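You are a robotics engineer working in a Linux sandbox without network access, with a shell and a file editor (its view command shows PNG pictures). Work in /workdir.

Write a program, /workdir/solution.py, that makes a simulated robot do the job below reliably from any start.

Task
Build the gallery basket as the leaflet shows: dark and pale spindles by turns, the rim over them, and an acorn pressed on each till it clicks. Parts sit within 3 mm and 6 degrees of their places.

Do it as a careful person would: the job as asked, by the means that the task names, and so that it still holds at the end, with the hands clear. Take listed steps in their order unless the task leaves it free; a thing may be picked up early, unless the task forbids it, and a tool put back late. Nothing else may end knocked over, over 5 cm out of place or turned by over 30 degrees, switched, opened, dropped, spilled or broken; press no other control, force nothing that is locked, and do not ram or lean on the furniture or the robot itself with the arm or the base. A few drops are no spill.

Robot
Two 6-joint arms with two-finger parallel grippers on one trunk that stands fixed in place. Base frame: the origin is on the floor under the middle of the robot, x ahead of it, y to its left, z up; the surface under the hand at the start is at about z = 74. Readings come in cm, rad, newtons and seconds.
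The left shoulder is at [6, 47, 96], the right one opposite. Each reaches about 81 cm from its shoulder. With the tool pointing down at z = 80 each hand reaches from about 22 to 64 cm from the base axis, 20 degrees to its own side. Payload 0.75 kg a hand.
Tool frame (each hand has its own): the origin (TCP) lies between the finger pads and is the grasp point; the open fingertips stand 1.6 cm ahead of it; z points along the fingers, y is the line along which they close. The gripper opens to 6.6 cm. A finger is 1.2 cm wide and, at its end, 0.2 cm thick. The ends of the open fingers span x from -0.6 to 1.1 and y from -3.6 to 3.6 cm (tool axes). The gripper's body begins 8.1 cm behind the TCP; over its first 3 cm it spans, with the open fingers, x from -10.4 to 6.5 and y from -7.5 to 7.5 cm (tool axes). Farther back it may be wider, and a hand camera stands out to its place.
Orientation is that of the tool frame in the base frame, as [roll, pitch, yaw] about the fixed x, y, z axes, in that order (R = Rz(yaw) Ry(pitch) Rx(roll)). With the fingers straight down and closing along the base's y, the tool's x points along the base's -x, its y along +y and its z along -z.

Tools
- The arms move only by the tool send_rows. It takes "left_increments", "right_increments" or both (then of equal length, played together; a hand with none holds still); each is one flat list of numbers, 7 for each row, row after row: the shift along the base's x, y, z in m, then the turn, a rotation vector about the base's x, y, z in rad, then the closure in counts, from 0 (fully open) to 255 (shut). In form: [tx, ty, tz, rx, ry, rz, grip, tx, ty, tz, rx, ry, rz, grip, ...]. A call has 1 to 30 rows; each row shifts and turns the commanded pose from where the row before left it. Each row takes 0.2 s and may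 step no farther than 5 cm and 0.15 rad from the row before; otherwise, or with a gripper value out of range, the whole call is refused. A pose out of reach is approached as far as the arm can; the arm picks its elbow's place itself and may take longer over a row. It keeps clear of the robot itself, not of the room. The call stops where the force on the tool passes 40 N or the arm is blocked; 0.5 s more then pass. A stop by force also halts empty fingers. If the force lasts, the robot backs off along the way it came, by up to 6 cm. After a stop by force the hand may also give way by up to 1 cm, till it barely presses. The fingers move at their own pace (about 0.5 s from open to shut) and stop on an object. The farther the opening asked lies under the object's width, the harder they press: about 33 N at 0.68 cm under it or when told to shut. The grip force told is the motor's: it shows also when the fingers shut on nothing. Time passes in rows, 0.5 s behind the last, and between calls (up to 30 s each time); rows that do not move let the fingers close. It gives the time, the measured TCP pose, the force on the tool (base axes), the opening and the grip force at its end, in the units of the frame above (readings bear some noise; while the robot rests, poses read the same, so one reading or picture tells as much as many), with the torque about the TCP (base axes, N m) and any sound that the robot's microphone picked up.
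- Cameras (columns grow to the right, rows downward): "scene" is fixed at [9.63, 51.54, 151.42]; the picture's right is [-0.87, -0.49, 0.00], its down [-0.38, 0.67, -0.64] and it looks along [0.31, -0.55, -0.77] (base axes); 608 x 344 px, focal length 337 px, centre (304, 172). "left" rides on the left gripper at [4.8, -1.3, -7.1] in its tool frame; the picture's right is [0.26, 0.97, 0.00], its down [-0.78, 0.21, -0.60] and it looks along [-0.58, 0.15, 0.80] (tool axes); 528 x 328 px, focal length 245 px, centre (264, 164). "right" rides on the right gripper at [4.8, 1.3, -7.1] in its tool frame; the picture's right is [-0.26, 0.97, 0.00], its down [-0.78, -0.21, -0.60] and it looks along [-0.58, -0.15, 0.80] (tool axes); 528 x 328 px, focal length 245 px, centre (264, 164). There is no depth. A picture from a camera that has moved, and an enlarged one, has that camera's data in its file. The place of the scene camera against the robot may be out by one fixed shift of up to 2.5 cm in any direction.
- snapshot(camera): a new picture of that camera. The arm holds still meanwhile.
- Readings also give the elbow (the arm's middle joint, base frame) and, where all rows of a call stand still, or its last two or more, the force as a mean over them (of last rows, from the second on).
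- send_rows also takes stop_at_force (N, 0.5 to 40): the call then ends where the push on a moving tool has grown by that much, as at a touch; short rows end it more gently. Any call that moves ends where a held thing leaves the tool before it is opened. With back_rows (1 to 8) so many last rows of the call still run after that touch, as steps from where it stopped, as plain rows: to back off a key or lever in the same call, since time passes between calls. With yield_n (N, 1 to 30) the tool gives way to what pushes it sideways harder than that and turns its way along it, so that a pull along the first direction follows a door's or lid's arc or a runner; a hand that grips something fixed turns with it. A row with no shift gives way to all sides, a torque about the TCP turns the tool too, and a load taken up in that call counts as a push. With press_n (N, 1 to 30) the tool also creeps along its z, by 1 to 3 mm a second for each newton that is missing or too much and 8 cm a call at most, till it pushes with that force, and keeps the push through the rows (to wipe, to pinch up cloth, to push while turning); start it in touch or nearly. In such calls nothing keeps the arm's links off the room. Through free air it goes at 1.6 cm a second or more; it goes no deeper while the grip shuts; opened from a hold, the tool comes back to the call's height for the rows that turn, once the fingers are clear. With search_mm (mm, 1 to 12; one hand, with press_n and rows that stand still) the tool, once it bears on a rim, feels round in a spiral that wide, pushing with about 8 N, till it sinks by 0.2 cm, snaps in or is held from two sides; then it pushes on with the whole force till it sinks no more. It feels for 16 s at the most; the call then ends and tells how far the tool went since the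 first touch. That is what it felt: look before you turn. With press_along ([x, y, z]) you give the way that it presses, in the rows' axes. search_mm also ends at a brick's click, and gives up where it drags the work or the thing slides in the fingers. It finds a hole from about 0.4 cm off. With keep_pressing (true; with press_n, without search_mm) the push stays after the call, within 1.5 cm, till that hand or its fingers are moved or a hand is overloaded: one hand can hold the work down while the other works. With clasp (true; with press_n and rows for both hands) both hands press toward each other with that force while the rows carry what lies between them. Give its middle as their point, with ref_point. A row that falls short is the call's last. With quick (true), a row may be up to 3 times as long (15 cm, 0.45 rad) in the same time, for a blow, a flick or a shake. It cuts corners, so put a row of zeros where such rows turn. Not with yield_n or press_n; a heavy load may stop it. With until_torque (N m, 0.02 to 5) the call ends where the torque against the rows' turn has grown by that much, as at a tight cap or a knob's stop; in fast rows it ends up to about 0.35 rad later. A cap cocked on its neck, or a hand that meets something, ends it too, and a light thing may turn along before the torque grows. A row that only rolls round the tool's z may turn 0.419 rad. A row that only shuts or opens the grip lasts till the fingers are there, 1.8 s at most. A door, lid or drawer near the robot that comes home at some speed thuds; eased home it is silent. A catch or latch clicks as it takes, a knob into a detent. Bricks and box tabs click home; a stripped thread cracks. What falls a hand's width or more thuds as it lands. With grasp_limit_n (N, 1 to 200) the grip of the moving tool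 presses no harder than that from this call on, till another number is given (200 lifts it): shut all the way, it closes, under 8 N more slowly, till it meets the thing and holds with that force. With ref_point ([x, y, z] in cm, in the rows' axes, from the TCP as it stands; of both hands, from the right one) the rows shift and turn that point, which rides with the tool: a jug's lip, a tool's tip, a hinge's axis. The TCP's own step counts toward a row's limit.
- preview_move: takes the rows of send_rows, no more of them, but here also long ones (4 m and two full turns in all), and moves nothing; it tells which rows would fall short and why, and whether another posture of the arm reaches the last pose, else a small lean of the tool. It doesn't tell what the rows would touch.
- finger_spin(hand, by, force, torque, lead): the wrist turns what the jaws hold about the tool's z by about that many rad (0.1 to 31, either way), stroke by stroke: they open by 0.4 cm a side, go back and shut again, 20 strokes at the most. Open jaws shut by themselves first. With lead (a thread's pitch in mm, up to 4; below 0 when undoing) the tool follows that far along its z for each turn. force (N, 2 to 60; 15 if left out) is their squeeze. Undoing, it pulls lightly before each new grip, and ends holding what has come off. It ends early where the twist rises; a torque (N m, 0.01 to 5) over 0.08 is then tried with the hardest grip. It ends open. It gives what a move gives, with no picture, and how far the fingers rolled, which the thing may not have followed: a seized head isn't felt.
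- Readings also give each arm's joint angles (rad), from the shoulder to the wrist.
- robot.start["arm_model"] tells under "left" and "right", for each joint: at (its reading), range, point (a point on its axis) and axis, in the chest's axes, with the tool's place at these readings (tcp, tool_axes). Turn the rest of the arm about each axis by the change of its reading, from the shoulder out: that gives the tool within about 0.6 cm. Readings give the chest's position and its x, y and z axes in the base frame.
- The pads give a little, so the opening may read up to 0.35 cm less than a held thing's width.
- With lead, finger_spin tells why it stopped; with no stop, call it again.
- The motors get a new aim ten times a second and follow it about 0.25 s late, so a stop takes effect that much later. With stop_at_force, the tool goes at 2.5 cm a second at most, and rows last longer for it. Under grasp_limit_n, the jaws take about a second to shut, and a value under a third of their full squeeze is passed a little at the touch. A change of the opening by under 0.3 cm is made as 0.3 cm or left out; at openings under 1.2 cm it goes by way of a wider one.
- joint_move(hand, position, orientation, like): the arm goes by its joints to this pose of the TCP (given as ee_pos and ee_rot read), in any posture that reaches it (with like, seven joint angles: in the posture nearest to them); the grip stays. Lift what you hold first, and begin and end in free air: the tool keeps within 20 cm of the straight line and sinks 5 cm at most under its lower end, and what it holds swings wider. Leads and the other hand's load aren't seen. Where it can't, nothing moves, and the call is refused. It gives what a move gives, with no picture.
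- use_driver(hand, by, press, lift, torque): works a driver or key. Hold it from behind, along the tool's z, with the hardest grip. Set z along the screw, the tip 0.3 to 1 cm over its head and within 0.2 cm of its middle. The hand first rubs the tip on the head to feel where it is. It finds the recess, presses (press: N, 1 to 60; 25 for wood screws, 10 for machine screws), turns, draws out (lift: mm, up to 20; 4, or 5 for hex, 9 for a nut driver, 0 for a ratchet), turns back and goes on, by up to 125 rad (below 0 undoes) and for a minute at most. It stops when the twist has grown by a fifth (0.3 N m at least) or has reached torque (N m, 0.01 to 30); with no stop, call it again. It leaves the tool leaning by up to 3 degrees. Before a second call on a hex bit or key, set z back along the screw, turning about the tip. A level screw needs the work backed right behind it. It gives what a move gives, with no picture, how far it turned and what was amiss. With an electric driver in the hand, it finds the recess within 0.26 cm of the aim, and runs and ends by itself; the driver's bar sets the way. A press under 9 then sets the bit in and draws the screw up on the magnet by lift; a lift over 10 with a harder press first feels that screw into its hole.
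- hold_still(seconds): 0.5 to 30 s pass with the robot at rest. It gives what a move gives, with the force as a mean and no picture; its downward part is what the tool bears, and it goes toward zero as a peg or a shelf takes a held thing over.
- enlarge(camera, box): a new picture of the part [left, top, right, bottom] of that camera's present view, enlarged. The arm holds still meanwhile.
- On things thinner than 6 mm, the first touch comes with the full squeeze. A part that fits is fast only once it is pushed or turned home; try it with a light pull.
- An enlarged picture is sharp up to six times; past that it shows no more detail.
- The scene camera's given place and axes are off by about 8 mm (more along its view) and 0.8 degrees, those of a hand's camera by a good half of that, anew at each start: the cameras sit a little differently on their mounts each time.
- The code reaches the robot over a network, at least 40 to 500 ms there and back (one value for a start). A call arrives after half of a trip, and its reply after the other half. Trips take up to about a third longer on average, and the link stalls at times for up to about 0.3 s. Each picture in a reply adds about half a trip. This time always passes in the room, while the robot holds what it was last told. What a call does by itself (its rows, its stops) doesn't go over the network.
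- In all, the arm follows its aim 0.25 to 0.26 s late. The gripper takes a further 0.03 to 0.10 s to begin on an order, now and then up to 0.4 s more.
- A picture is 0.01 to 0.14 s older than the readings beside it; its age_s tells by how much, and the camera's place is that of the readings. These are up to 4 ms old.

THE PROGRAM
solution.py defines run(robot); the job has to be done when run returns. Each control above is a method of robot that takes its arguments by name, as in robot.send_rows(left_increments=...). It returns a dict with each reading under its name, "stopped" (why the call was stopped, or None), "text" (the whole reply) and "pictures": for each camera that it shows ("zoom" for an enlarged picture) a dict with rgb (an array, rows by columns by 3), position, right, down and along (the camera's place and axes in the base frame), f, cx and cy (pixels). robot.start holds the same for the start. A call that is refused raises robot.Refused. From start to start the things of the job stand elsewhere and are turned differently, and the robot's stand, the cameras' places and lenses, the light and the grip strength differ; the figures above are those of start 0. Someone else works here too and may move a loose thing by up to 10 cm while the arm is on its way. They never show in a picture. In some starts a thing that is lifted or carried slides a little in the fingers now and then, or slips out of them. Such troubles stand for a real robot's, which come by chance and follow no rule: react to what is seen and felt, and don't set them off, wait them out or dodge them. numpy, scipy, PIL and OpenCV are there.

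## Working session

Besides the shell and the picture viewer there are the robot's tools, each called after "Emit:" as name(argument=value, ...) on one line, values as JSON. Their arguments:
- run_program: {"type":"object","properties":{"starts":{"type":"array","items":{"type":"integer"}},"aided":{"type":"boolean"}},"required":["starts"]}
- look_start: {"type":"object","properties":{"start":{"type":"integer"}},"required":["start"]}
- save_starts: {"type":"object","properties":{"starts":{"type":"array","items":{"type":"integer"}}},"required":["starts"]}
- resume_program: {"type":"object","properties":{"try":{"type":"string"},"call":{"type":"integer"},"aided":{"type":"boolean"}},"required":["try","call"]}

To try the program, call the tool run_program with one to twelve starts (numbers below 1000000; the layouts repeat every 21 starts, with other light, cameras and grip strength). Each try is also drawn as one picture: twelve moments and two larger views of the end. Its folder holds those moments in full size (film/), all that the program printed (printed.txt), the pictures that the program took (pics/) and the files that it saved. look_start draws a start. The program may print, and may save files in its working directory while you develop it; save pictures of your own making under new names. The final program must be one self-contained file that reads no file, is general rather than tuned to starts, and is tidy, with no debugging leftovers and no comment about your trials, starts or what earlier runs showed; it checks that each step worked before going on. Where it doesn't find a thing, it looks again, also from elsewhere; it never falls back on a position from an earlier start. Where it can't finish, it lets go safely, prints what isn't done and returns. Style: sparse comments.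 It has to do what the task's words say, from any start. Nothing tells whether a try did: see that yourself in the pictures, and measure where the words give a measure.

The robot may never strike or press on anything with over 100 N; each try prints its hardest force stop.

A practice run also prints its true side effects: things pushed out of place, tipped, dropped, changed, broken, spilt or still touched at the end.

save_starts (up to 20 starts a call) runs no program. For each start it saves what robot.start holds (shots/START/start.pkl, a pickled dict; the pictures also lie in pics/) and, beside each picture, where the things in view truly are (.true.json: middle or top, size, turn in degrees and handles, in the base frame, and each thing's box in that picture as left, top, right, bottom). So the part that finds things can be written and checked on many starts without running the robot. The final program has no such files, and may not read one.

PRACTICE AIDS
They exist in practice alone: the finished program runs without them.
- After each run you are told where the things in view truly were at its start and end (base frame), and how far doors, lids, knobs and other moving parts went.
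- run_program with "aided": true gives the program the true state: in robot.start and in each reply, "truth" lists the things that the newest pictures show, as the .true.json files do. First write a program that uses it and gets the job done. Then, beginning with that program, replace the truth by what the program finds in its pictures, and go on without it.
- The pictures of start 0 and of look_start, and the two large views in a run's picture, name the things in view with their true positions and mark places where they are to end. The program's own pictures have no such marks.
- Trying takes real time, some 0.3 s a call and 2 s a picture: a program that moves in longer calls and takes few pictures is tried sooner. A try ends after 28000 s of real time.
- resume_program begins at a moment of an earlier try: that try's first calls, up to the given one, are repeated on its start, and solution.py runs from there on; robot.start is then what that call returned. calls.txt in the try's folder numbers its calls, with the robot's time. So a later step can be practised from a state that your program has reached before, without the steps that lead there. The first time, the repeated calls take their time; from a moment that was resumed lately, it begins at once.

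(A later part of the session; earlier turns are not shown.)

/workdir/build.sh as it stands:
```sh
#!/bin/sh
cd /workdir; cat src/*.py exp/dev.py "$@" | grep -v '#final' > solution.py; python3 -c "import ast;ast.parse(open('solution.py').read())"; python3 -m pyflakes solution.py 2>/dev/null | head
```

```bash
cd /workdir && cat src/50_job.py
```

```text
ORDER = (("dark", 4), ("pale", 4), ("rim", 1), ("acorn", 8))
SURVEY = ((32, 42), (50, 40), (64, 24), (48, 18), (32, 18), (34, -4), (56, -2))
FAR = 68.5  # From this distance to the nearer shoulder on, few grips reach an acorn.
CLICKED = 10  # An acorn that has clicked is pressed again only after this many vain presses on the others.
PATIENCE, MOST_KNOCKS = 30, 5  # Steps without progress, and stops by force, after which the job is given up.


class Job(Bench):
    def __init__(self, robot):
        super().__init__(robot)
        self.calibration = Calibration(self.arms)
        self.rim = self.site = None
        self.surveys = 0

    def all_of(self, *kinds):
        return [part for part in self.parts if part.kind in kinds]

    def seated(self, *kinds):
        return [part for part in self.all_of(*kinds) if part.seat is not None]

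    def sight(self, view, places):
        """Uses the dish or the rim, where the picture shows them well, to calibrate the arm."""
        seen = False
        for kind in places:
            T, score = spot_round(view, kind)
            fit = fit_round(view, kind, T, 1.5, 0.05) if score > 0.3 else None
            if fit and fit.share > 0.65 and fit.count > 120:
                places[kind], seen = self.calibration.add(view, fit, places[kind]), True
        return seen

    def survey(self, places):
        """Pictures of the whole table, each time from other sides."""
        views, turn = [], ASIDE[self.surveys % 3]
        self.surveys += 1
        for arm in self.free:
            if arm.grip:
                arm.fingers(OPEN)
            for x, y in SURVEY:
                T = self.lookout(arm, np.array([x, arm.sign * y, TABLE]), 42, turn, lowest=27)
                if T is not None:
                    self.travel(arm, T, rest=1)
                    views.append(arm.look())
                    self.sight(views[-1], places)
        return views

    def calibrate(self, places, dish):
        for arm in sorted(self.free, key=lambda arm: arm.parked):
            if arm.grip:
                arm.fingers(OPEN)
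            for turn, tilt, roll, distance in ((0, -0.1, 1.5, 27), (0.7, 0.3, 0, 26), (0, 0.45, 0, 27), (-0.7, 0.3, 0, 26),
                                               (0, -0.1, -1.5, 26), (0, 0.5, -2.6, 25), (0, -0.3, 0, 24)):
                T = self.lookout(arm, dish[:3, 3] + UP * DISH_TOP, distance, turn, tilt, roll)
                if T is not None:
                    self.travel(arm, T, rest=1)
                    if not self.sight(arm.look(apply(dish, circle(DISH_R, 1, 16)), 2.5), places):
                        self.sight(arm.look(), places)
                    dish = dish if places["dish"] is None else self.calibration.where(places["dish"])

    def begin(self):
        """Calibrates the arms and maps the table."""
        for arm in self.arms:
            arm.rise(max(0, TABLE + 32 - arm.tool()[2, 3]))
        places = {"dish": None, "rim": None}
        views = self.survey(places)
        if None in places.values():
            raise Trouble("the dish or the rim is not to be seen")
        self.calibrate(places, self.calibration.where(places["dish"]))
        for view in views:
            view.T, view.tool = view.arm.camera(view.q)[0], view.arm.tool(view.q)
            view.cast = np.median(view.arm.casts or [np.zeros(3)], 0)
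        racks = [find_rack(views, "dark")]
        racks.append(find_rack(views, "pale", racks[0]))
        self.parts = [Part(kind, self.calibration.where(place)) for kind, place in places.items()]
        self.dish, self.rim = self.parts
        for kind, rack in zip(("dark", "pale"), racks):
            self.parts += [Part(kind, pose(foot + UP * (RACK_TOP - TENON))) for foot in rack]
        self.parts += [Part("acorn", on_table(*p[:2])) for p, _ in find_acorns(views)[:8]]
        self.room = Room(views, racks, self.parts)
        if len(self.all_of("acorn")) < 8:
            self.astray = "acorn"
        self.site = self.choose_site()
        log('begin', 'dish', self.dish.T[:3, 3], 'rim', self.rim.T[:3, 3], 'site', self.site, 'acorns', np.array([p.T[:2, 3] for p in self.all_of('acorn')]).round(1).tolist())

    def search(self, kind):
        """Looks the table over for acorns or spindles that are not on the map."""
        self.astray, known, views = None, self.all_of(kind), self.survey({})
        if kind == "acorn":
            poses = [on_table(*p[:2], height=DISH_FLOOR * (gap(p, self.dish.middle) < RECESS_R)) for p, _ in find_acorns(views)]
        else:
            standing = [T for T in find_standing(views, kind) if gap(T[:3, 3], self.dish.middle) > DISH_R + 2]
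            poses = [T for T in find_fallen(views, kind, 0) + standing + find_fallen(views, kind, RACK_TOP)
                     if clearances(Part(kind, T).middle, self.room.posts) > 0]
        found = [part for part in (Part(kind, T) for T in poses)
                 if all(gap(part.middle, other.middle) > 2 for other in known if other.seat is None)]
        log('search', kind, np.array([np.r_[T[:3, 3], T[:3, 2]] for T in poses]).round(1).tolist(), len(found))
        if not found:
            raise Trouble("no more %s parts are to be seen" % kind)
        self.parts += found[:dict(ORDER)[kind] - len(known)]

    def find_round(self, part):
        """Looks for the rim on top of the spindles, then over the table for the rim or the empty dish."""
        def found(view, T, lean):
            view.dish = self.dish.middle
            fit = fit_round(view, part.kind, T, 1.5, lean)
            log('found', part.kind, between(part.T, fit.T), fit.share, fit.count)
            if fit.share > 0.45 and fit.count > 60:
                part.T, part.lost = fit.T, False
            return not part.lost

        if part is self.rim:
            T = shifted(self.place_of("rim", 0), UP * PEG / 2)
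            if found(self.peer(T[:3, 3], 26, 18, ASIDE[part.snags % 3]).look(), T, 0.1):
                return
        T, score = max((spot_round(view, part.kind) for view in self.survey({})), key=lambda seen: seen[1])
        if score > 0.2:
            view = self.peer(T[:3, 3], 28, 18).look()
            if found(view, spot_round(view, part.kind)[0], 0.05):
                return
        raise Trouble("the %s is not to be seen" % part.kind)

    def recover_basket(self):
        """Looks for the half-built basket round the place where it was."""
        was = self.dish.T
        view = self.peer(self.dish.middle + UP * 5, 30, 18, ASIDE[self.dish.snags % 3]).look()
        self.dish.snags += 1
        for offset in np.vstack([circle(r, 0, max(2 * r, 1)) for r in range(0, 11, 2)]):
            self.move_basket(shifted(was, offset))
            if self.find_basket(view, 1.5, self.dish.middle):
                self.dish.lost = False
                return
        self.move_basket(was)
        raise Trouble("the basket is not to be seen")

    def route(self, site):
        return np.linspace(self.dish.T[:3, 3], site, 12)

    def shadow(self, acorn):
        """About where the hand's body is when it takes this acorn."""
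        back = min(((arm.base - acorn.middle) * (1, 1, 0) for arm in self.arms), key=np.linalg.norm)
        return acorn.middle + unit(back) * np.clip(np.linalg.norm(back) - 58, 0, 12)

    def choose_site(self):
        """A place for the dish where both hands reach all its holes, with a free way to it."""
        acorns, here = self.all_of("acorn"), self.dish.T[:3, 3]
        posts = self.posts(self.dish, *acorns)
        shadows = [self.shadow(acorn) for acorn in acorns if gap(self.shadow(acorn), acorn.middle) > 7]
        sites = [here] + [np.array([x, y, TABLE]) for x in np.arange(10.5, 24) + self.room.front for y in range(-10, 11)]

        def cost(site):
            reach = max(gap(site, self.left.base) - 2, gap(site, self.right.base))
            way = clearances(self.route(site)[3:], posts, 15).min() - DISH_R if site is not here else 9
            edge = np.interp(site[0] - self.room.front, (10.5, 11.5, 17), (2.6, 1.65, 0))
            return max(reach, 54) + edge + 2 * (site is not here) + 0.03 * gap(site, here) + 10 * max(1.5 - way, 0) \
                + sum(max(17 - gap(site, p), 0) for p in shadows)
        return min(sites, key=cost)

    def stray(self):
        """An acorn to be moved early: it is in the dish's way, or would be hard to get at past the finished basket."""
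        for acorn in sorted(self.all_of("acorn"), key=lambda acorn: acorn.snags):
            if acorn.snags < 2 and not self.seated("dark") and gap(self.route(self.site), acorn.middle).min() < DISH_R + 2.5:
                return acorn
            far = self.remoteness(acorn.middle) > FAR + 2 and gap(self.dish.middle, self.site) <= 3
            if acorn.snags < 3 and (far or gap(self.site, self.shadow(acorn)) < 16.5):
                if not acorn.snags or self.plan(acorn, lambda arm: [acorn.T], BOLD):
                    return acorn
        return None

    def spots(self, arm, part):
        """Free places on the table where this arm works well, the best first."""
        grid = table_grid(2.0).reshape(-1, 3)
        grid = grid[(grid[:, 0] > self.room.front + 4) & (grid[:, 1] < self.room.left - 5) & (gap(grid, arm.base) < 58)]
        posts = np.vstack([self.posts(part), posts_at(self.route(self.site), DISH_R + 4, 11)])
        space = clearances(grid, posts, 9)
        score = 10 - 0.05 * abs(gap(grid, arm.base) - 40) - 0.01 * gap(grid, part.middle) + 0.15 * space \
            - 0.15 * np.maximum(self.room.front + 10 - grid[:, 0], 0) - 0.04 * np.maximum(abs(grid[:, 1]) - 30, 0)
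        return [p for p, _ in peaks(score * (space > 3.5), grid, 6.0, 1.0)[:5]]

    def roomy(self, part, poses):
        return [T for T in poses if clearances(apply(T, part.hull()), self.posts(part)).min() > 2.3]

    def shift(self, part):
        """Stands an acorn on a free spot or, failing that, lays a part down so that it can be set upright."""
        def standing(arm):
            return [pose(p) for p in self.spots(arm, part)]

        def laid(arm):
            posts, righting = self.posts(part), [(grip, width) for grip, width in part.grips() if grip[2, 2] < -0.65]
            poses = [lying(p + UP * part.radius, arm.outward(p) + turn, part.length / 2)
                     for p in self.spots(arm, part)[:3] for turn in (0, 0.6, -0.6, 1.2, -1.2)]
            return [T for T in self.roomy(part, poses)
                    if any(self.easiest(arm, T, grip, part.spins, posts, width + 2)[0] < 2.5 for grip, width in righting)]

        acorn, way = part.kind == "acorn", None
        if acorn or not part.upright:
            way = acorn and self.plan(part, standing) or not part.upright and self.plan(part, laid)
            if not way and acorn and self.remoteness(part.middle) > FAR and self.sweep(part):
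                return
            way = way or self.plan(part, lambda arm: [part.T], BOLD)
        if not way:
            if part.snags > 5 and not part.round:
                self.lose(part, "the %s part is given up where it lies")
            raise Trouble("the %s part cannot be taken where it lies" % part.kind)
        arm, grip, width, goal = way
        goals = [goal] if goal is not part.T else []
        self.take(arm, part, grip, width)
        if not self.set_down(arm, goals):
            self.put_aside(arm)

    def put_aside(self, arm):
        """Sets the held part down on a free spot: upright if it is an acorn, else just as it is held."""
        def as_held(p):
            T = pose(p, hand_axes(arm.outward(p), 0)) @ arm.hold
            lowest = T[2, 3] - TABLE + (part.profile @ (-np.hypot(*T[:2, 2]), T[2, 2])).min()
            return shifted(T, UP * max(-lowest, TIP[2] + 0.1))

        part = arm.load
        spots = [] if part.round else self.spots(arm, part)
        upright = [pose(p) for p in spots if part.kind == "acorn"]
        if not any(self.set_down(arm, goals) for goals in (upright, self.roomy(part, map(as_held, spots)), [part.T])):
            raise Trouble("there is no place to put the %s part down" % part.kind)

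    def centre_dish(self):
        """Draws the dish to its site with a fingertip in its hollow."""
        arm = self.peer(self.dish.middle, 26, 14)
        self.refit(self.dish, arm.look(), 1.0)
        way, posts = unit((self.site - self.dish.T[:3, 3]) * (1, 1, 0)), self.posts(self.dish)
        ends = [on_table(*p[:2], height=DISH_FLOOR) for p in
                (self.dish.T[:3, 3] + way * (RECESS_R - 1.8), self.site + way * (RECESS_R - 1.0))]
        options = []
        for arm in self.free:
            for lean in (0, 0.2, 0.4, 0.6):
                grip = tip_pose(UP * 0.5 * lean, hand_axes(0, lean))
                costs, poses = zip(*(self.easiest(arm, T, grip, spins(36), posts, 0) for T in ends))
                options.append((sum(costs), arm, poses))
        cost, arm, (first, last) = min(options, key=lambda option: option[0])
        if cost == np.inf:
            self.site = self.dish.T[:3, 3]
            raise Trouble("the dish cannot be drawn nearer")
        arm.fingers(0)
        self.travel(arm, shifted(first, UP * 3), rest=1)
        arm.settle(shifted(first, UP * 1.5), within=0.25, height=0.5)
        self.refit(self.dish, arm.look(), 0.8)
        floor = arm.lower(shifted(first, -UP * 0.6), TIP, 0.4) - 0.6
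        log('tow', arm.side, 'floor', floor + DISH_FLOOR, first[:3, 2], last[:3, 2])
        here, count = arm.tool(), int(gap(first[:3, 3], last[:3, 3]) / 2.5) + 1
        for k in range(count):
            arm.line(nudge(here, between(here, shifted(last, UP * floor)) * (k + 1) / count), 0.6)
        arm.line(shifted(arm.tool(), UP * 4 - way * 0.5), 1.0)
        self.dish.T = on_table(*self.site[:2], heading(self.dish.T[:3, 0]))
        places = {"dish": None}
        self.calibrate(places, self.dish.T)
        if places["dish"] is None:
            self.lose(self.dish, "the %s is not to be seen")
        self.dish.T = self.calibration.where(places["dish"])
        log('towed', self.dish.T[:3, 3], self.site)

    def place_of(self, kind, hole):
        """Where a part belongs on the dish."""
        height = DISH_TOP - TENON + {"rim": COLLAR, "acorn": COLLAR + RIM_TOP}.get(kind, 0)
        return self.dish.T @ pose(HOLES[hole] * (kind != "rim") + UP * height)

    def open_places(self, kind, arm):
        """Where a part of this kind may go next: spindles from the far side, acorns from the near side."""
        if kind == "rim":
            return [self.place_of(kind, 0)]
        holes = set(range(8)) - {part.seat for part in self.seated(kind)}
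        if kind != "acorn":
            far = gap(apply(self.dish.T, HOLES), self.left.base).argmax()
            dark = min([part.seat for part in self.seated("dark")] or [far])
            holes = [hole for hole in holes if (hole - dark) % 2 == (kind == "pale")]
        return sorted((self.place_of(kind, hole) for hole in holes),
                      key=lambda T: gap(T[:3, 3], arm.base), reverse=kind != "acorn")

    def move_basket(self, T):
        change = T @ inv(self.dish.T)
        for part in [self.dish] + self.seated("dark", "pale", "rim", "acorn"):
            part.T = change @ part.T

    def find_basket(self, view, shift, point, doubt=0.06):
        """Updates the dish and all that is built on it, if the picture tells well where the point on it is."""
        guess, view.dish = on_table(*self.dish.T[:2, 3], heading(self.dish.T[:3, 0])), self.dish.middle
        self.dish.holes = list(set(range(8)) - {part.seat for part in self.seated("dark", "pale")})
        lifted = inv(view.tool @ view.arm.hold) @ guess if view.arm.load is self.rim else None
        if self.rim.seat is None:
            shown = [(part, part.tenon) for part in [self.dish] + self.seated("dark", "pale")]
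        else:
            capped = [acorn.seat for acorn in self.seated("acorn")]
            shown = [(part, 0) for part in self.seated("rim", "acorn")] + [
                (part, COLLAR + RIM_TOP) for part in self.seated("dark", "pale") if part.seat not in capped]

        def model(eye, step):
            edges = []
            for part, low in shown:
                frame = inv(self.dish.T) @ part.T
                for P, N, kind in part.edges(apply(inv(frame), eye), step, low=low):
                    P, N = apply(frame, P), N @ frame[:3, :3].T
                    seen = np.ones(len(P), bool) if lifted is None else past_rim(apply(lifted, eye), apply(lifted, P))
                    edges.append((P[seen], N[seen], kind))
            return edges

        fit = Fit([view], model, guess, [shift, shift, 0.2, 0.01, 0.01, 0.05], shift)
        log('  basket', between(guess, fit.T), 'share %.2f n %d doubt %.3f' % (fit.share, fit.count, fit.doubt_at(point)))
        if fit.share < 0.45 or fit.count < 50 or fit.doubt_at(point) > doubt:
            return False
        self.move_basket(fit.T)
        return True

    def aim(self, arm, hole):
        """Finds the held part's place from just above it, or else from farther back."""
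        goal, here, near = self.place_of(arm.load.kind, hole), arm.tool(), arm.look()
        if not self.find_basket(near, 1.0, goal[:3, 3]):
            top = self.dish.middle + UP * (2 if self.rim.seat is None else 8)
            T = self.lookout(arm, top, 24, tilt=min(np.arccos(-here[2, 2]), 0.6) - 0.3, lowest=10)
            if T is not None:
                self.travel(arm, T, rest=1)
            if not (self.find_basket(arm.look(), 1.5, goal[:3, 3], 0.08) or self.find_basket(near, 1.0, goal[:3, 3], 0.15)):
                self.lose(self.dish, "the %s is not where it was")
            self.travel(arm, shifted(here, (self.place_of(arm.load.kind, hole) - goal)[:3, 3]), rest=1)
        return self.place_of(arm.load.kind, hole)

    def fetch(self, kind):
        """Picks up the next part of this kind, or first makes it ready for that."""
        loose = [part for part in self.all_of(kind) if part.seat is None]
        if not loose:
            return self.search(kind)
        part = min(loose, key=lambda part: (part.snags - 1.5 * part.upright, gap(part.middle, self.dish.middle)))
        part.snags += 1
        if part.lost:
            return self.find_round(part)
        if kind == "acorn" or not part.upright:
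            self.examine(part)
        way = None
        for care in (1.0, BOLD) if part.upright or kind != "acorn" else ():
            way = way or self.plan(part, lambda arm: self.open_places(kind, arm), care)
        if not way:
            return self.shift(part)
        arm, grip, width, _ = way
        self.take(arm, part, grip, width)
        part.snags = 0
        if part.round:
            self.feel(arm)

    def push_on(self, arm, T, goal, clicks):
        """Pushes the held acorn onto its peg; if it slides in the fingers instead of clicking, checks that it is on."""
        if arm.clicks <= clicks:
            arm.lower(shifted(T, UP * 0.1), arm.hold[:3, 3], 0.3)
        if arm.clicks <= clicks:
            arm.press((8, 12, 16, 20), 0.5)
        if arm.clicks <= clicks:
            self.feel(arm)
            held = inv(goal) @ arm.tool() @ arm.hold
            log('  unclicked at', held[:3, 3], held[:3, 2])
            if gap(held[:3, 3], (0, 0)) > 0.75 or held[2, 3] > 0.5 or held[2, 2] < 0.96:
                raise Trouble("an acorn is not on its peg")

    def press_home(self, acorn):
        """Presses an acorn that sits on its peg till it clicks, with a fingertip before its top and one behind."""
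        acorn.snags += 1
        posts, unclicked, top, options = self.posts(acorn), self.unclicked(), apply(acorn.T, UP * 2), []
        for arm in self.free:
            for roll in (np.pi / 2, -np.pi / 2)[::(-1) ** acorn.snags]:
                for lean in np.arange(0, 0.75, 0.05):
                    out = arm.outward(top)
                    T = tip_pose(top - toward(out) * 0.2 * lean, hand_axes(out, lean) @ rot(UP * roll))
                    comfort = min(arm.comfort(T), arm.comfort(shifted(T, UP * 3)))
                    if comfort > 0 and self.leeway(T, posts, 2.6) > 0:
                        options.append((round(2 * lean + 2.5 * max(0.35 - comfort, 0) + 0.1 * arm.parked, 1), arm, T))
        if not options:
            raise Trouble("an acorn is out of reach")
        _, arm, T = min(options, key=lambda option: option[0])
        grip = inv(acorn.T) @ T
        self.travel(arm, shifted(T, UP * 3), rest=1)
        self.find_basket(arm.look(), 0.8, acorn.middle)
        arm.fingers(1.1)
        T = acorn.T @ grip
        arm.line(shifted(T, UP * 1.8), 0.7)
        arm.settle(shifted(T, UP * 0.9), within=0.12)
        if arm.lower(shifted(T, -UP * 0.2), TIP, 0.4) > 0.55:
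            arm.lower(shifted(T, -UP * 0.2), TIP, 0.6)
        log('  on top', arm.side, T[:3, 2], arm.tip() - apply(T, TIP))
        if self.unclicked() >= unclicked:
            arm.press((10, 14, 18, 22), 0.9, then=2.6)
        arm.fingers(2.6)
        arm.rise(3.5, 0.7)
        if self.unclicked() >= unclicked:
            raise Trouble("an acorn did not click")
        acorn.snags = CLICKED

    def sink(self, arm, T, goal):
        """Lets the held spindle or rim down till it rests."""
        left = arm.lower(T, arm.hold[:3, 3])
        if left > 0.2:
            arm.wiggle(8, 0.2)
            left = arm.lower(T, arm.hold[:3, 3])
        log('  seated', left)
        if arm.load.round:
            self.feel(arm)
            held = inv(goal) @ arm.tool() @ arm.hold
            log('  rim at', between(np.eye(4), held))
            left = apply(held, HOLES)[:, 2].max() - 0.65
        if left > 0.35:
            raise Trouble("the %s part does not go all the way down" % arm.load.kind)

    def stays(self, arm, part):
        """Tells whether a part is seen in its place."""
        fit = part.rest_fit(self.close_up(arm, part, part.T, 1.5), part.T, 0.6)
        log('  check', part.kind, between(part.T, fit.T), 'share %.2f n %d' % (fit.share, fit.count))
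        return fit.share > (0.55 if part.round else 0.35) and fit.count > 20

    def fit_in(self, arm):
        """Puts the held part in its place and checks that it stays there."""
        part, clicks = arm.load, arm.clicks
        part.snags += 1
        mouth = {"rim": PEG, "acorn": PEG - RIM_TOP}.get(part.kind, TENON)
        goal = self.carry(arm, self.open_places(part.kind, arm), mouth + 2.5)
        if goal is None:
            return self.put_aside(arm)
        hole = 0 if part.round else gap(apply(self.dish.T, HOLES), goal[:3, 3]).argmin()
        T, goal = self.enter(arm, lambda: self.aim(arm, hole), mouth)
        if part.kind == "acorn":
            self.push_on(arm, T, goal, clicks)
        else:
            self.sink(arm, T, goal)
        clicked = arm.clicks > clicks
        part.seat, part.snags = hole, CLICKED * clicked
        self.release(arm, goal)
        arm.fingers(min(arm.width + 3.5, OPEN))
        other_sides = (self.peer(part.middle, 26, 14, aside) for aside in ASIDE)
        if not (clicked or self.stays(arm, part) or any(self.stays(hand, part) for hand in other_sides)):
            part.seat = None
            self.lose(part, "the %s part did not stay in its place")

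    def missing(self):
        return {kind: count - len(self.seated(kind)) for kind, count in ORDER if len(self.seated(kind)) < count}

    def unclicked(self):
        return max(len(self.seated("acorn")) - sum(arm.clicks for arm in self.arms), 0)

    def work_left(self):
        return 2 * sum(self.missing().values()) + self.unclicked()

    def step(self):
        """Does the next piece of work."""
        if self.site is None:
            return self.begin()
        kind = next(iter(self.missing()), None)
        holder = next((arm for arm in self.arms if arm.load), None)
        loose = min(self.seated("acorn"), key=lambda acorn: acorn.snags) if self.unclicked() else None
        stray = self.stray() if self.rim.seat is None and not holder else None
        if holder and (holder.load.kind != kind or holder.load.snags > 2):
            self.put_aside(holder)
        elif self.dish.lost and self.seated("dark"):
            self.recover_basket()
        elif self.dish.lost:
            self.find_round(self.dish)
        elif holder:
            self.fit_in(holder)
        elif self.astray and self.surveys < 5:
            self.search(self.astray)
        elif stray:
            stray.snags += 1
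            self.examine(stray)
            self.shift(stray)
        elif gap(self.dish.T[:3, 3], self.site) > 3 and not self.seated("dark"):
            self.centre_dish()
        elif loose and (loose.snags < 2 or not kind):
            self.press_home(loose)
        else:
            self.fetch(kind)

    def back_off(self):
        """Lifts a hand that is down among the parts."""
        for arm in self.arms:
            if arm.tip()[2] < TABLE + 14:
                arm.rise(3.5, 0.7)

    def let_go(self, arm):
        """Lets a held part down where it is, till it rests on something."""
        T = arm.tool() @ arm.hold
        arm.lower(shifted(arm.tool(), UP * (TABLE - T[2, 3])), arm.hold[:3, 3], 0.3)
        self.release(arm, arm.tool() @ arm.hold)


def attempt(robot, action, *arguments):
    try:
        action(*arguments)
        return True
    except (Trouble, robot.Refused, ValueError) as trouble:
        print("Setback:", trouble)  #final
        log('SETBACK', trouble)
        return False


def run(robot):
    robot = Recorder(robot)  #dev
    job = Job(robot)
    job = prepare(robot, job)  #dev
    least, idle = job.work_left(), 0
    while job.work_left() and idle < PATIENCE and sum(arm.knocks for arm in job.arms) < MOST_KNOCKS:
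        if not attempt(robot, job.step):
            attempt(robot, job.back_off)
        least, idle = min(least, job.work_left()), 0 if job.work_left() < least else idle + 1
        if checkpoint(job): break  #dev
    for arm in job.arms:
        for way in (job.put_aside, job.put_aside, job.let_go, job.let_go):
            if arm.load:
                attempt(robot, way, arm)
    for arm in job.arms:
        if not attempt(robot, job.park, arm):
            attempt(robot, job.park, arm)
    for kind, count in job.missing().items():
        print("Not done: %d %s part(s) not in place" % (count, kind))
    if job.unclicked():
        print("Not done: %d acorn(s) did not click" % job.unclicked())
```

```bash
cd /workdir && cat src/35_room.py src/10_geometry.py exp/dev.py
```

```text
def posts_at(P, radius, height):
    """Obstacles are upright cylinders: x, y, radius and top."""
    P = np.atleast_2d(P)
    return np.c_[P[:, :2], np.full(len(P), radius), np.broadcast_to(TABLE + height, len(P))]


def clearances(points, posts, most=5.0):
    """Each point's distance from the nearest post."""
    flat = points.reshape(-1, 3)
    low, high, span = flat.min(0) - most, flat.max(0) + most, posts[:, 2:3]
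    posts = posts[((posts[:, :2] + span > low[:2]) & (posts[:, :2] - span < high[:2])).all(1) & (posts[:, 3] > low[2])]
    beside = np.hypot(points[..., :1] - posts[:, 0], points[..., 1:2] - posts[:, 1]) - posts[:, 2]
    over = points[..., 2:] - posts[:, 3]
    return np.where(np.minimum(beside, over) > 0, np.hypot(beside, over), np.maximum(beside, over)).min(-1, initial=most)


def pinch(point, R, depth):
    """The tool pose that has the point between its pads, this far behind the fingertips."""
    return tip_pose(point + R[:, 2] * depth, R)


def levelled(T, droop=0.0):
    return lying(apply(T, UP * CUP), heading(T[:3, 2]), CUP, droop)


def spins(n):
    return [pose(R=rot(UP * k * 2 * np.pi / n)) for k in range(n)]


class Part:
    """A part of the basket; its frame has the origin at its foot and z along its axis."""

    def __init__(self, kind, T):
        self.kind, self.T, self.seat, self.snags, self.lost = kind, T, None, 0, False
        self.profile = {"acorn": ACORN, "dish": DISH, "rim": RIM}.get(kind, SPINDLE)
        self.length, self.radius = self.profile[:, 1].max(), self.profile[:, 0].max()
        self.round, self.tenon = kind in ("dish", "rim"), (TENON + 0.1) * (self.profile is SPINDLE)
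        self.spins, self.holes, self.failed = spins(8 if self.round else 36), list(range(8)), []

    @property
    def upright(self):
        return self.T[2, 2] > 0.9

    @property
    def middle(self):
        return apply(self.T, UP * self.length * 0.42)

    def hull(self):
        if self.round:
            return circle(self.radius, 0.0, 32)
        return np.linspace(0, self.length, int(self.length) + 2)[:, None] * UP

    def posts(self):
        if self.round:
            ring = apply(self.T, circle(self.radius - 1.25, self.length, 32))
            ring = posts_at(ring, 1.3, ring[:, 2] - TABLE)
            return np.vstack([ring, posts_at(self.T[:3, 3], 7.0, DISH_FLOOR)]) if self.kind == "dish" else ring
        P = apply(self.T, self.hull())
        if self.kind != "acorn" and self.upright:
            return np.vstack([posts_at(P[5], 0.85, P[0, 2] + COLLAR - TABLE), posts_at(P[-1], 0.4, P[-1, 2] - TABLE)])
        return posts_at(P, 0.95, P[:, 2] - TABLE + 0.9 * (not self.upright))

    def grips(self, rough=False):
        """Tool poses in the part's frame, each with the width between the fingers; rough ones take an acorn askew."""
        if self.round:
            wall = toward(np.pi / 8) * HOLE_CIRCLE + UP * 0.6
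            return [(pinch(wall, hand_axes(np.pi / 8 + side, 0), 0.35), RIM_OUT - RIM_IN) for side in (np.pi / 2, -np.pi / 2)]
        height, width = (CUP, 1.88) if self.kind == "acorn" else (8.5, 0.78)
        if self.upright:
            return [(pinch(UP * height, hand_axes(0, lean), 0.47 - 0.3 * abs(lean) if self.kind == "acorn" else 0.8), width)
                    for lean in np.arange(-0.2, 0.71, 0.1)]
        grips = [(pinch(UP * height, hand_axes(0, side * (np.pi / 2 - lean)), 0.3 if abs(lean) > 0.5 else 0.5), width)
                 for side in (1, -1) for lean in (0.9, 0.8, 0.7, 0.5, 0.25, 0, -0.25, -0.5, -0.7, -0.85)]
        if self.kind == "acorn":
            grips += [(pinch(UP * 1.21, np.array([side * Y, side * UP, X]).T, 0.4), self.length) for side in (1, -1)]
            grips += [(pinch(UP, rot(X * skew) @ hand_axes(0, side * np.pi / 2 + lean), 0.3), 2.05)
                      for skew in (-0.7, -0.35, 0.35, 0.7) for side in (1, -1) for lean in (-0.8, -0.7, 0.7, 0.8) if rough]
        return grips

    def edges(self, eye, step, low=-1.0, high=99.0):
        if self.round:
            return round_model(self.kind, self.holes if self.seat is None else ())(eye, step)
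        P, N = outline(self.profile, eye, step)
        keep = (P[:, 2] > low) & (P[:, 2] < high)
        return [(P[keep], N[keep], self.kind)]

    def fit(self, views, T, spread, reach, pivot=None, axes=np.eye(3), **span):
        """Fits the part from the guess T, turning it about a point of its own."""
        pivot = UP * self.length * 0.42 if pivot is None else pivot
        fit = Fit(views, lambda eye, step: [(P - pivot, N, kind) for P, N, kind in self.edges(eye + pivot, step, **span)],
                  T @ pose(pivot), spread, reach, axes)
        fit.T = fit.T @ pose(-pivot)
        return fit

    def rest_fit(self, view, T, shift):
        """Fits the part where it stands or lies at rest."""
        if self.round:
            T = T if T[2, 3] > TABLE + 3 else pose(T[:3, 3], rot(UP * heading(T[:3, 0])))
            return self.fit([view], T, [shift, shift, 0.2, 0.01, 0.01, 0.05], shift)
        if T[2, 2] > 0.9:
            return self.fit([view], T, [shift, shift, 0.1, 0.02, 0.02, 1e-3], shift, low=self.tenon - 0.05)
        across = unit(np.cross(UP, T[:3, 2]))
        spread, axes = [shift, shift, 0.15, 1e-3, 0.05, 0.25], np.array([T[:3, 2], across, np.cross(T[:3, 2], across)]).T
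        if self.kind != "acorn":
            return self.fit([view], T, spread, shift, axes=axes)
        # An acorn may have tipped onto its nose; it is handled as if it lay level, and rocks upright when it is stood up.
        fits = [self.fit([view], levelled(T, droop), spread, shift, axes=axes) for droop in (0, 0.25)]
        for fit in fits:
            fit.droop = fit.T[2, 2]  #dev
            fit.share, fit.T = fit.share + 0.3 * min(fit.T[2, 2], 0), levelled(fit.T)
        return max(fits, key=lambda fit: fit.share)


class Room:
    """The table's edges and what stands on it besides the parts of the basket."""

    def __init__(self, views, racks, parts):
        grid = table_grid(1.0)
        x, y = grid[..., 0], grid[..., 1]
        free = np.max([view.sees(grid, margin=0.3) * view.colour("table", grid) for view in views], 0) > 0.8
        self.front, self.left = x[free.mean(1) > 0.4].min(), y[:, free.mean(0) > 0.4].max()
        table = (x > self.front) & (y < self.left)
        height, known = np.zeros(x.shape), clearances(grid, np.vstack([part.posts() for part in parts])) < 1.5
        for rack in racks:
            along = unit(rack[-1] - rack[0])
            offset = abs((grid - rack.mean(0)) @ np.array([along, np.cross(UP, along)]).T) - (9.6, 2.2)
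            height[offset.max(-1) < 0] = RACK_TOP
            known |= offset.max(-1) < 1.7
        other = ndimage.binary_opening(table & ~free & ~known, np.ones((2, 2)))
        # Leaflets are tent cards that lean back from their lower edge.
        paper = ndimage.binary_opening(other & (consensus(views, "paper", grid) > 0.4), np.ones((2, 5)))
        foot = np.where(ndimage.binary_propagation(paper, mask=ndimage.binary_opening(other, np.ones((4, 4)))), x, 99).min(0)
        tent = (x >= foot) * np.minimum(1.75 * (x - ndimage.minimum_filter1d(foot, 7) + 1), 27)
        height = np.maximum(height, np.where(tent > 0, tent, other * (1 + 3 * ndimage.distance_transform_edt(other))))
        # Where another kit begins on the right, parts too small to be seen may lie about.
        foreign = other & (ndimage.distance_transform_edt(tent == 0) > 6) & (y < min(part.T[1, 3] for part in parts) - 8)
        height = np.maximum(height, 3.0 * (table & (y < y[foreign].max(initial=-99) + 2)))
        self.posts = posts_at(grid[height > 0], 0.7, height[height > 0])
"""Builds the gallery basket: four dark spindles, four pale ones between them, the rim, and eight acorns.

Parts are found by fitting their outlines to the hand cameras' pictures. Lengths are in cm, angles in rad.
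"""
from itertools import product

import cv2
import numpy as np
from scipy import ndimage
from scipy.spatial.transform import Rotation

TABLE = 74.0
X, Y, UP = np.eye(3)

DISH_TOP, DISH_R, DISH_FLOOR, RECESS_R, HOLE_CIRCLE = 1.8, 9.2, 0.9, 6.55, 7.75
RIM_TOP, RIM_IN, RIM_OUT = 1.2, 6.55, 8.95
RACK_TOP, TENON, COLLAR, PEG, CUP = 2.0, 1.1, 7.4, 2.1, 0.8
TIP = np.array([0.25, 0.0, 1.6])


class Trouble(Exception):
    """A step did not work out."""


# Poses are 4 x 4 matrices; a twist is a shift followed by a rotation vector.

def rot(v):
    return cv2.Rodrigues(np.array(v, float))[0]


def rotvec(R):
    return Rotation.from_matrix(R).as_rotvec()


def pose(p=(0, 0, 0), R=np.eye(3)):
    T = np.eye(4)
    T[:3, :3], T[:3, 3] = R, p
    return T


def inv(T):
    return pose(-T[:3, 3] @ T[:3, :3], T[:3, :3].T)


def apply(T, P):
    return np.asarray(P, float) @ T[:3, :3].T + T[:3, 3]


def nudge(T, twist):
    return pose(T[:3, 3] + twist[:3], rot(twist[3:]) @ T[:3, :3])


def between(A, B):
    return np.r_[B[:3, 3] - A[:3, 3], rotvec(B[:3, :3] @ A[:3, :3].T)]


def shifted(T, d):
    return pose(T[:3, 3] + d, T[:3, :3])


def on_table(x, y, yaw=0.0, height=0.0):
    return pose((x, y, TABLE + height), rot(UP * yaw))


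def lying(point, yaw, height, droop=0.0):
    """The pose of a part on its side that has the point on its axis at this height above its foot."""
    return pose(point, rot(UP * yaw) @ rot(Y * (np.pi / 2 + droop))) @ pose(-UP * height)


def unit(v):
    return v / (np.linalg.norm(v, axis=-1, keepdims=True) + 1e-12)


def heading(v):
    return np.arctan2(v[1], v[0])


def toward(angle):
    return np.array([np.cos(angle), np.sin(angle), 0.0])


def wrap(angle, period=2 * np.pi):
    return (angle + period / 2) % period - period / 2


def gap(a, b):
    return np.linalg.norm(np.asarray(a)[..., :2] - np.asarray(b)[..., :2], axis=-1)


def turn_onto(a, b):
    axis = np.cross(a, b)
    return rot(unit(axis) * np.arctan2(np.linalg.norm(axis), a @ b))


def circle(r, z, n):
    a = np.arange(n) * 2 * np.pi / n
    return np.c_[r * np.cos(a), r * np.sin(a), np.full(n, z)]


def hand_axes(azimuth, tilt):
    """Fingers down, leaning by tilt toward azimuth; the camera is on the side behind."""
    return rot(UP * azimuth) @ rot(-Y * tilt) @ np.diag([-1.0, 1.0, -1.0])


def tip_pose(tip, R):
    return pose(np.asarray(tip, float) - R @ TIP, R)


def read_pose(reply, side):
    return pose(reply[side + "_ee_pos"], Rotation.from_euler("xyz", reply[side + "_ee_rot"]).as_matrix())


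def camera_pose(picture):
    axes = np.array([picture["right"], picture["down"], picture["along"]], float).T
    return pose(picture["position"], Rotation.from_matrix(axes).as_matrix())


class Chain:
    """Kinematics in the joints waist, shoulder, elbow, forearm roll, wrist pitch, wrist roll."""

    FLANGE = np.array([[0.0, 0.0, 1.0], [0.0, 1.0, 0.0], [-1.0, 0.0, 0.0]])

    def __init__(self, start, side):
        model, used = start["arm_model"][side], [0, 1, 3, 4, 5, 6]
        points, chest = np.array(model["point"])[used], np.array(start["chest position"], float)
        self.shoulder = chest + points[1]
        self.upper, self.fore, self.hand = (np.linalg.norm(a - b) for a, b in (
            (points[2], points[1]), (points[4], points[2]), (np.array(model["tcp"]), points[4])))
        axes = Rotation.from_matrix(np.array(model["tool_axes"]).T).as_matrix()
        q = self.ik(pose(chest + model["tcp"], axes), np.zeros(6))
        self.limits = np.array(model["range"])[used]
        self.limits[1:3] += (q - np.array(model["at"])[used])[1:3, None]

    def fk(self, q, full=False):
        waist = rot(UP * q[0])
        fore = waist @ rot(Y * (q[1] + q[2] - np.pi / 2))
        rolled = fore @ rot(X * q[3])
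        R = rolled @ rot(Y * q[4]) @ rot(X * q[5]) @ self.FLANGE
        elbow = self.shoulder + self.upper * (waist[:, 0] * np.sin(q[1]) + UP * np.cos(q[1]))
        wrist = elbow + self.fore * fore[:, 0]
        T = pose(wrist + self.hand * R[:, 2], R)
        if not full:
            return T
        axes = np.array([UP, waist[:, 1], waist[:, 1], fore[:, 0], rolled[:, 1], R[:, 2]])
        return T, axes, np.array([self.shoulder, self.shoulder, elbow, wrist, wrist, wrist])

    def jacobian(self, q, point):
        _, axes, points = self.fk(q, True)
        return np.vstack([np.cross(axes, point - points).T, axes.T])

    def ik(self, T, near):
        d = T[:3, 3] - self.hand * T[:3, 2] - self.shoulder
        reach = np.linalg.norm(d)
        bend = np.arccos(np.clip((reach ** 2 - self.upper ** 2 - self.fore ** 2) / (2 * self.upper * self.fore), -1, 1))
        lean = np.arctan2(np.hypot(d[0], d[1]), d[2]) - np.arctan2(
            self.fore * np.sin(bend), self.upper + self.fore * np.cos(bend))
        W = (rot(UP * heading(d)) @ rot(Y * (lean + bend - np.pi / 2))).T @ T[:3, :3] @ self.FLANGE.T
        rolls = np.array([np.arctan2(W[1, 0], -W[2, 0]), np.arctan2(W[0, 1], W[0, 2])])
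        pitch = np.arccos(np.clip(W[0, 0], -1, 1))
        if abs(wrap(rolls[0] - near[3])) > 2.4:
            rolls, pitch = rolls + np.pi, -pitch
        rolls = near[[3, 5]] + wrap(rolls - near[[3, 5]])
        return np.array([heading(d), lean, bend, rolls[0], pitch, rolls[1]])

    def comfort(self, q):
        """How far (rad) a posture is from joint limits, a stretched elbow and a straight wrist."""
        return min((q - self.limits[:, 0]).min(), (self.limits[:, 1] - q).min(), 3 * (self.limits[1, 1] - 0.04 - q[1]),
                   q[2] - 0.25, q[4] - 0.15, 1.75 - abs(q[3]))


import pickle as _pickle, os as _os, time as _time, copy as _copy
np.set_printoptions(precision=2, suppress=True, linewidth=220)
_LOG = open('log.txt', 'w', buffering=1)
def log(*a): print('[%d]' % (_BASE[0] + len(_REC)), *a, file=_LOG)
_REC = []
class Recorder:
    def __init__(self, robot):
        self._r = robot; self.start = robot.start; self.Refused = robot.Refused; self.truth = robot.start.get('truth')
    def __getattr__(self, name):
        def call(**kw):
            if len(_REC) > 2400: raise OverflowError('call cap')
            r = getattr(self._r, name)(**kw)
            slim = {k: v for k, v in r.items() if k != 'pictures'}
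            slim['pictures'] = {c: {k: (cv2.imencode('.png', v)[1] if k == 'rgb' else v) for k, v in p.items()} for c, p in r.get('pictures', {}).items()}
            _REC.append((name, kw, slim)); self.truth = r.get('truth', self.truth)
            if r.get('stopped'): log('STOP', r['stopped'])
            for k, v in r.items():
                if not (k.startswith(('left_', 'right_', 'chest', 'left joints', 'right joints')) or k in ('time', 'text', 'pictures', 'stopped', 'taken', 'truth') or 'times;' in k or k.startswith('stop')): log('SOUND', k, v)
            return r
        return call
def save_rec(robot): _pickle.dump((robot.start, _REC, _BASE[0]), open('rec.pkl', 'wb'))

class _Pick(_pickle.Pickler):
    def persistent_id(self, o):
        if isinstance(o, type) and o.__name__ in globals() and globals()[o.__name__] is o and o.__module__ == __name__: return o.__name__
        if isinstance(o, Recorder): return '@robot'
class _Unpick(_pickle.Unpickler):
    def persistent_load(self, i): return self.robot if i == '@robot' else globals()[i]
_BASE = [0]
RUN, CK, STEPS = None, 0, 999
def prepare(robot, job):
    if RUN:
        job = restore(robot, RUN, CK)
        job.robot = robot
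        job.__dict__.setdefault('surveys', 1)
        job.__dict__.setdefault('astray', None)
        for a in job.arms: a.__dict__.setdefault("clicks", 0); a.__dict__.setdefault("knocks", 0)
        job.right.clicks += job.unclicked() * ("clicked" in job.right.__dict__)
        for p in job.parts:
            for k, v in Part(p.kind, p.T).__dict__.items(): p.__dict__.setdefault(k, v)
    _JOB[:] = [robot, job]
    return job
_JOB = []
_run = run
def run(robot):
    import traceback
    if RUN: Job.__init__ = lambda self, robot: None
    try: _run(robot)
    except Exception as e:
        log(traceback.format_exc()); print('CRASH', repr(e))
    finally:
        save_rec(_JOB[0]); _pickle.dump([a.errors for a in _JOB[1].arms], open('errors.pkl', 'wb'))
        print('seated', [len(_JOB[1].seated(k)) for k, _ in ORDER], 'unclicked', _JOB[1].unclicked(), 'setbacks', open('log.txt').read().count('SETBACK'))
def checkpoint(job):
    global STEPS
    STEPS -= 1; tag = 't=%.0f' % max(a.reply['time'] for a in job.arms)
    n = _BASE[0] + len(_REC)
    with open('ck_%d.pkl' % n, 'wb') as f: _Pick(f).dump(job)
    log('checkpoint', n, tag)
    return STEPS <= 0
def restore(robot, run, n):
    u = _Unpick(open(_os.path.join('/workdir/runs', run, 'ck_%d.pkl' % n), 'rb')); u.robot = robot
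    _BASE[0] = n
    return u.load()
```

```bash
cd /workdir && ./build.sh && ls runs | tail -30
```

```text
035_start108
035_start109
035_start110
035_start111
035_start112
035_start113
036_start103
036_start107
036_start114
036_start115
036_start116
036_start117
036_start118
036_start119
036_start120
036_start121
036_start65
036_start93
037_start122
037_start123
037_start124
037_start125
037_start126
037_start127
037_start128
037_start129
037_start130
037_start131
037_start132
037_start133
```

Emit:
run_program(starts=[131,132])

```text
start 131: the program ran to its end; ended at 1611 s after 1109 calls; force stops 0; side effects: none; picture: runs/038_start131/film.png
truly, at the start (base frame, cm): basket dish middle [43.1, 17.3, 74.9], turned -89.0 degrees; walnut spindle middle [48.9, -4.8, 79.6], turned 88.0 degrees; maple spindle middle [49.8, 47.4, 79.6], turned 78.0 degrees; walnut spindle middle [48.8, -9.8, 79.6], turned 88.0 degrees; maple spindle middle [48.8, 42.5, 79.6], turned 78.0 degrees; walnut spindle middle [48.6, -14.8, 79.6], turned 88.0 degrees; maple spindle middle [47.7, 37.6, 79.6], turned 78.0 degrees; walnut spindle middle [48.4, -19.8, 79.6], turned 88.0 degrees; maple spindle middle [46.7, 32.7, 79.6], turned 78.0 degrees; basket rim middle [28.8, 38.9, 74.6], turned 170.0 degrees; acorn finial middle [54.5, 0.6, 74.9], turned 37.0 degrees; acorn finial middle [59.1, -5.7, 74.9], turned -33.0 degrees; acorn finial middle [37.8, -9.0, 74.9], turned -7.0 degrees; acorn finial middle [65.6, -18.0, 74.9], turned -59.0 degrees; acorn finial middle [49.8, 1.6, 74.9], turned 100.0 degrees; acorn finial middle [28.3, -1.0, 74.9], turned 16.0 degrees
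truly, at the end (base frame, cm): basket dish middle [33.9, -1.6, 74.9], turned -114.0 degrees; walnut spindle middle [41.1, 1.2, 79.5], turned 93.0 degrees; maple spindle middle [26.7, 1.5, 79.4], turned 8.0 degrees; walnut spindle middle [31.0, 5.6, 79.4], turned 109.0 degrees; maple spindle middle [37.0, 5.5, 79.5], turned 31.0 degrees; walnut spindle middle [36.7, -8.9, 79.4], turned 94.0 degrees; maple spindle middle [30.7, -8.8, 79.4], turned 27.0 degrees; walnut spindle middle [26.6, -4.5, 79.5], turned 119.0 degrees; maple spindle middle [41.0, -4.8, 79.4], turned 43.0 degrees; basket rim middle [33.8, -1.6, 82.6], turned -159.0 degrees; acorn finial middle [26.6, -4.5, 84.4], turned 12.0 degrees; acorn finial middle [36.7, -8.9, 84.4], turned 96.0 degrees; acorn finial middle [41.1, 1.2, 84.4], turned 6.0 degrees; acorn finial middle [41.0, -4.8, 84.4], turned -54.0 degrees; acorn finial middle [26.7, 1.5, 84.4], turned -115.0 degrees; acorn finial middle [37.0, 5.5, 84.4], turned 6.0 degrees
seated [4, 4, 1, 8] unclicked 0 setbacks 3

start 132: the program ran to its end; ended at 1732 s after 1150 calls; force stops 0; side effects: none; picture: runs/038_start132/film.png
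truly, at the start (base frame, cm): basket dish middle [37.7, 12.3, 74.9], turned 177.0 degrees; walnut spindle middle [51.8, -5.7, 79.6], turned 90.0 degrees; maple spindle middle [54.0, 37.5, 79.6], turned 93.0 degrees; walnut spindle middle [51.8, -10.7, 79.6], turned 90.0 degrees; maple spindle middle [54.3, 32.5, 79.6], turned 93.0 degrees; walnut spindle middle [51.9, -15.7, 79.6], turned 90.0 degrees; maple spindle middle [54.5, 27.5, 79.6], turned 93.0 degrees; walnut spindle middle [51.9, -20.7, 79.6], turned 90.0 degrees; maple spindle middle [54.8, 22.5, 79.6], turned 93.0 degrees; basket rim middle [36.9, 35.0, 74.6], turned 75.0 degrees; acorn finial middle [56.5, 9.3, 74.9], turned -81.0 degrees; acorn finial middle [59.0, 0.2, 74.9], turned 10.0 degrees; acorn finial middle [35.6, -8.9, 74.9], turned 162.0 degrees; acorn finial middle [31.0, -19.9, 74.9], turned -75.0 degrees; acorn finial middle [27.8, -33.9, 74.9], turned 139.0 degrees; acorn finial middle [42.9, -8.5, 74.9], turned 52.0 degrees
truly, at the end (base frame, cm): basket dish middle [35.3, -0.7, 74.9], turned 167.0 degrees; walnut spindle middle [41.8, 3.5, 79.4], turned 107.0 degrees; maple spindle middle [37.0, 6.9, 79.4], turned 45.0 degrees; walnut spindle middle [31.1, 5.9, 79.4], turned 111.0 degrees; maple spindle middle [27.6, 1.1, 79.4], turned 44.0 degrees; walnut spindle middle [39.4, -7.3, 79.4], turned 95.0 degrees; maple spindle middle [42.9, -2.4, 79.4], turned 53.0 degrees; walnut spindle middle [28.7, -4.8, 79.4], turned 133.0 degrees; maple spindle middle [33.5, -8.3, 79.4], turned 73.0 degrees; basket rim middle [35.3, -0.7, 82.6], turned 32.0 degrees; acorn finial middle [37.0, 6.9, 84.4], turned -37.0 degrees; acorn finial middle [41.8, 3.5, 84.4], turned -148.0 degrees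; acorn finial middle [31.1, 5.9, 84.4], turned 26.0 degrees; acorn finial middle [28.7, -4.8, 84.4], turned 48.0 degrees; acorn finial middle [27.6, 1.1, 84.4], turned 111.0 degrees; acorn finial middle [42.9, -2.4, 84.4], turned 13.0 degrees
seated [4, 4, 1, 8] unclicked 0 setbacks 1
```

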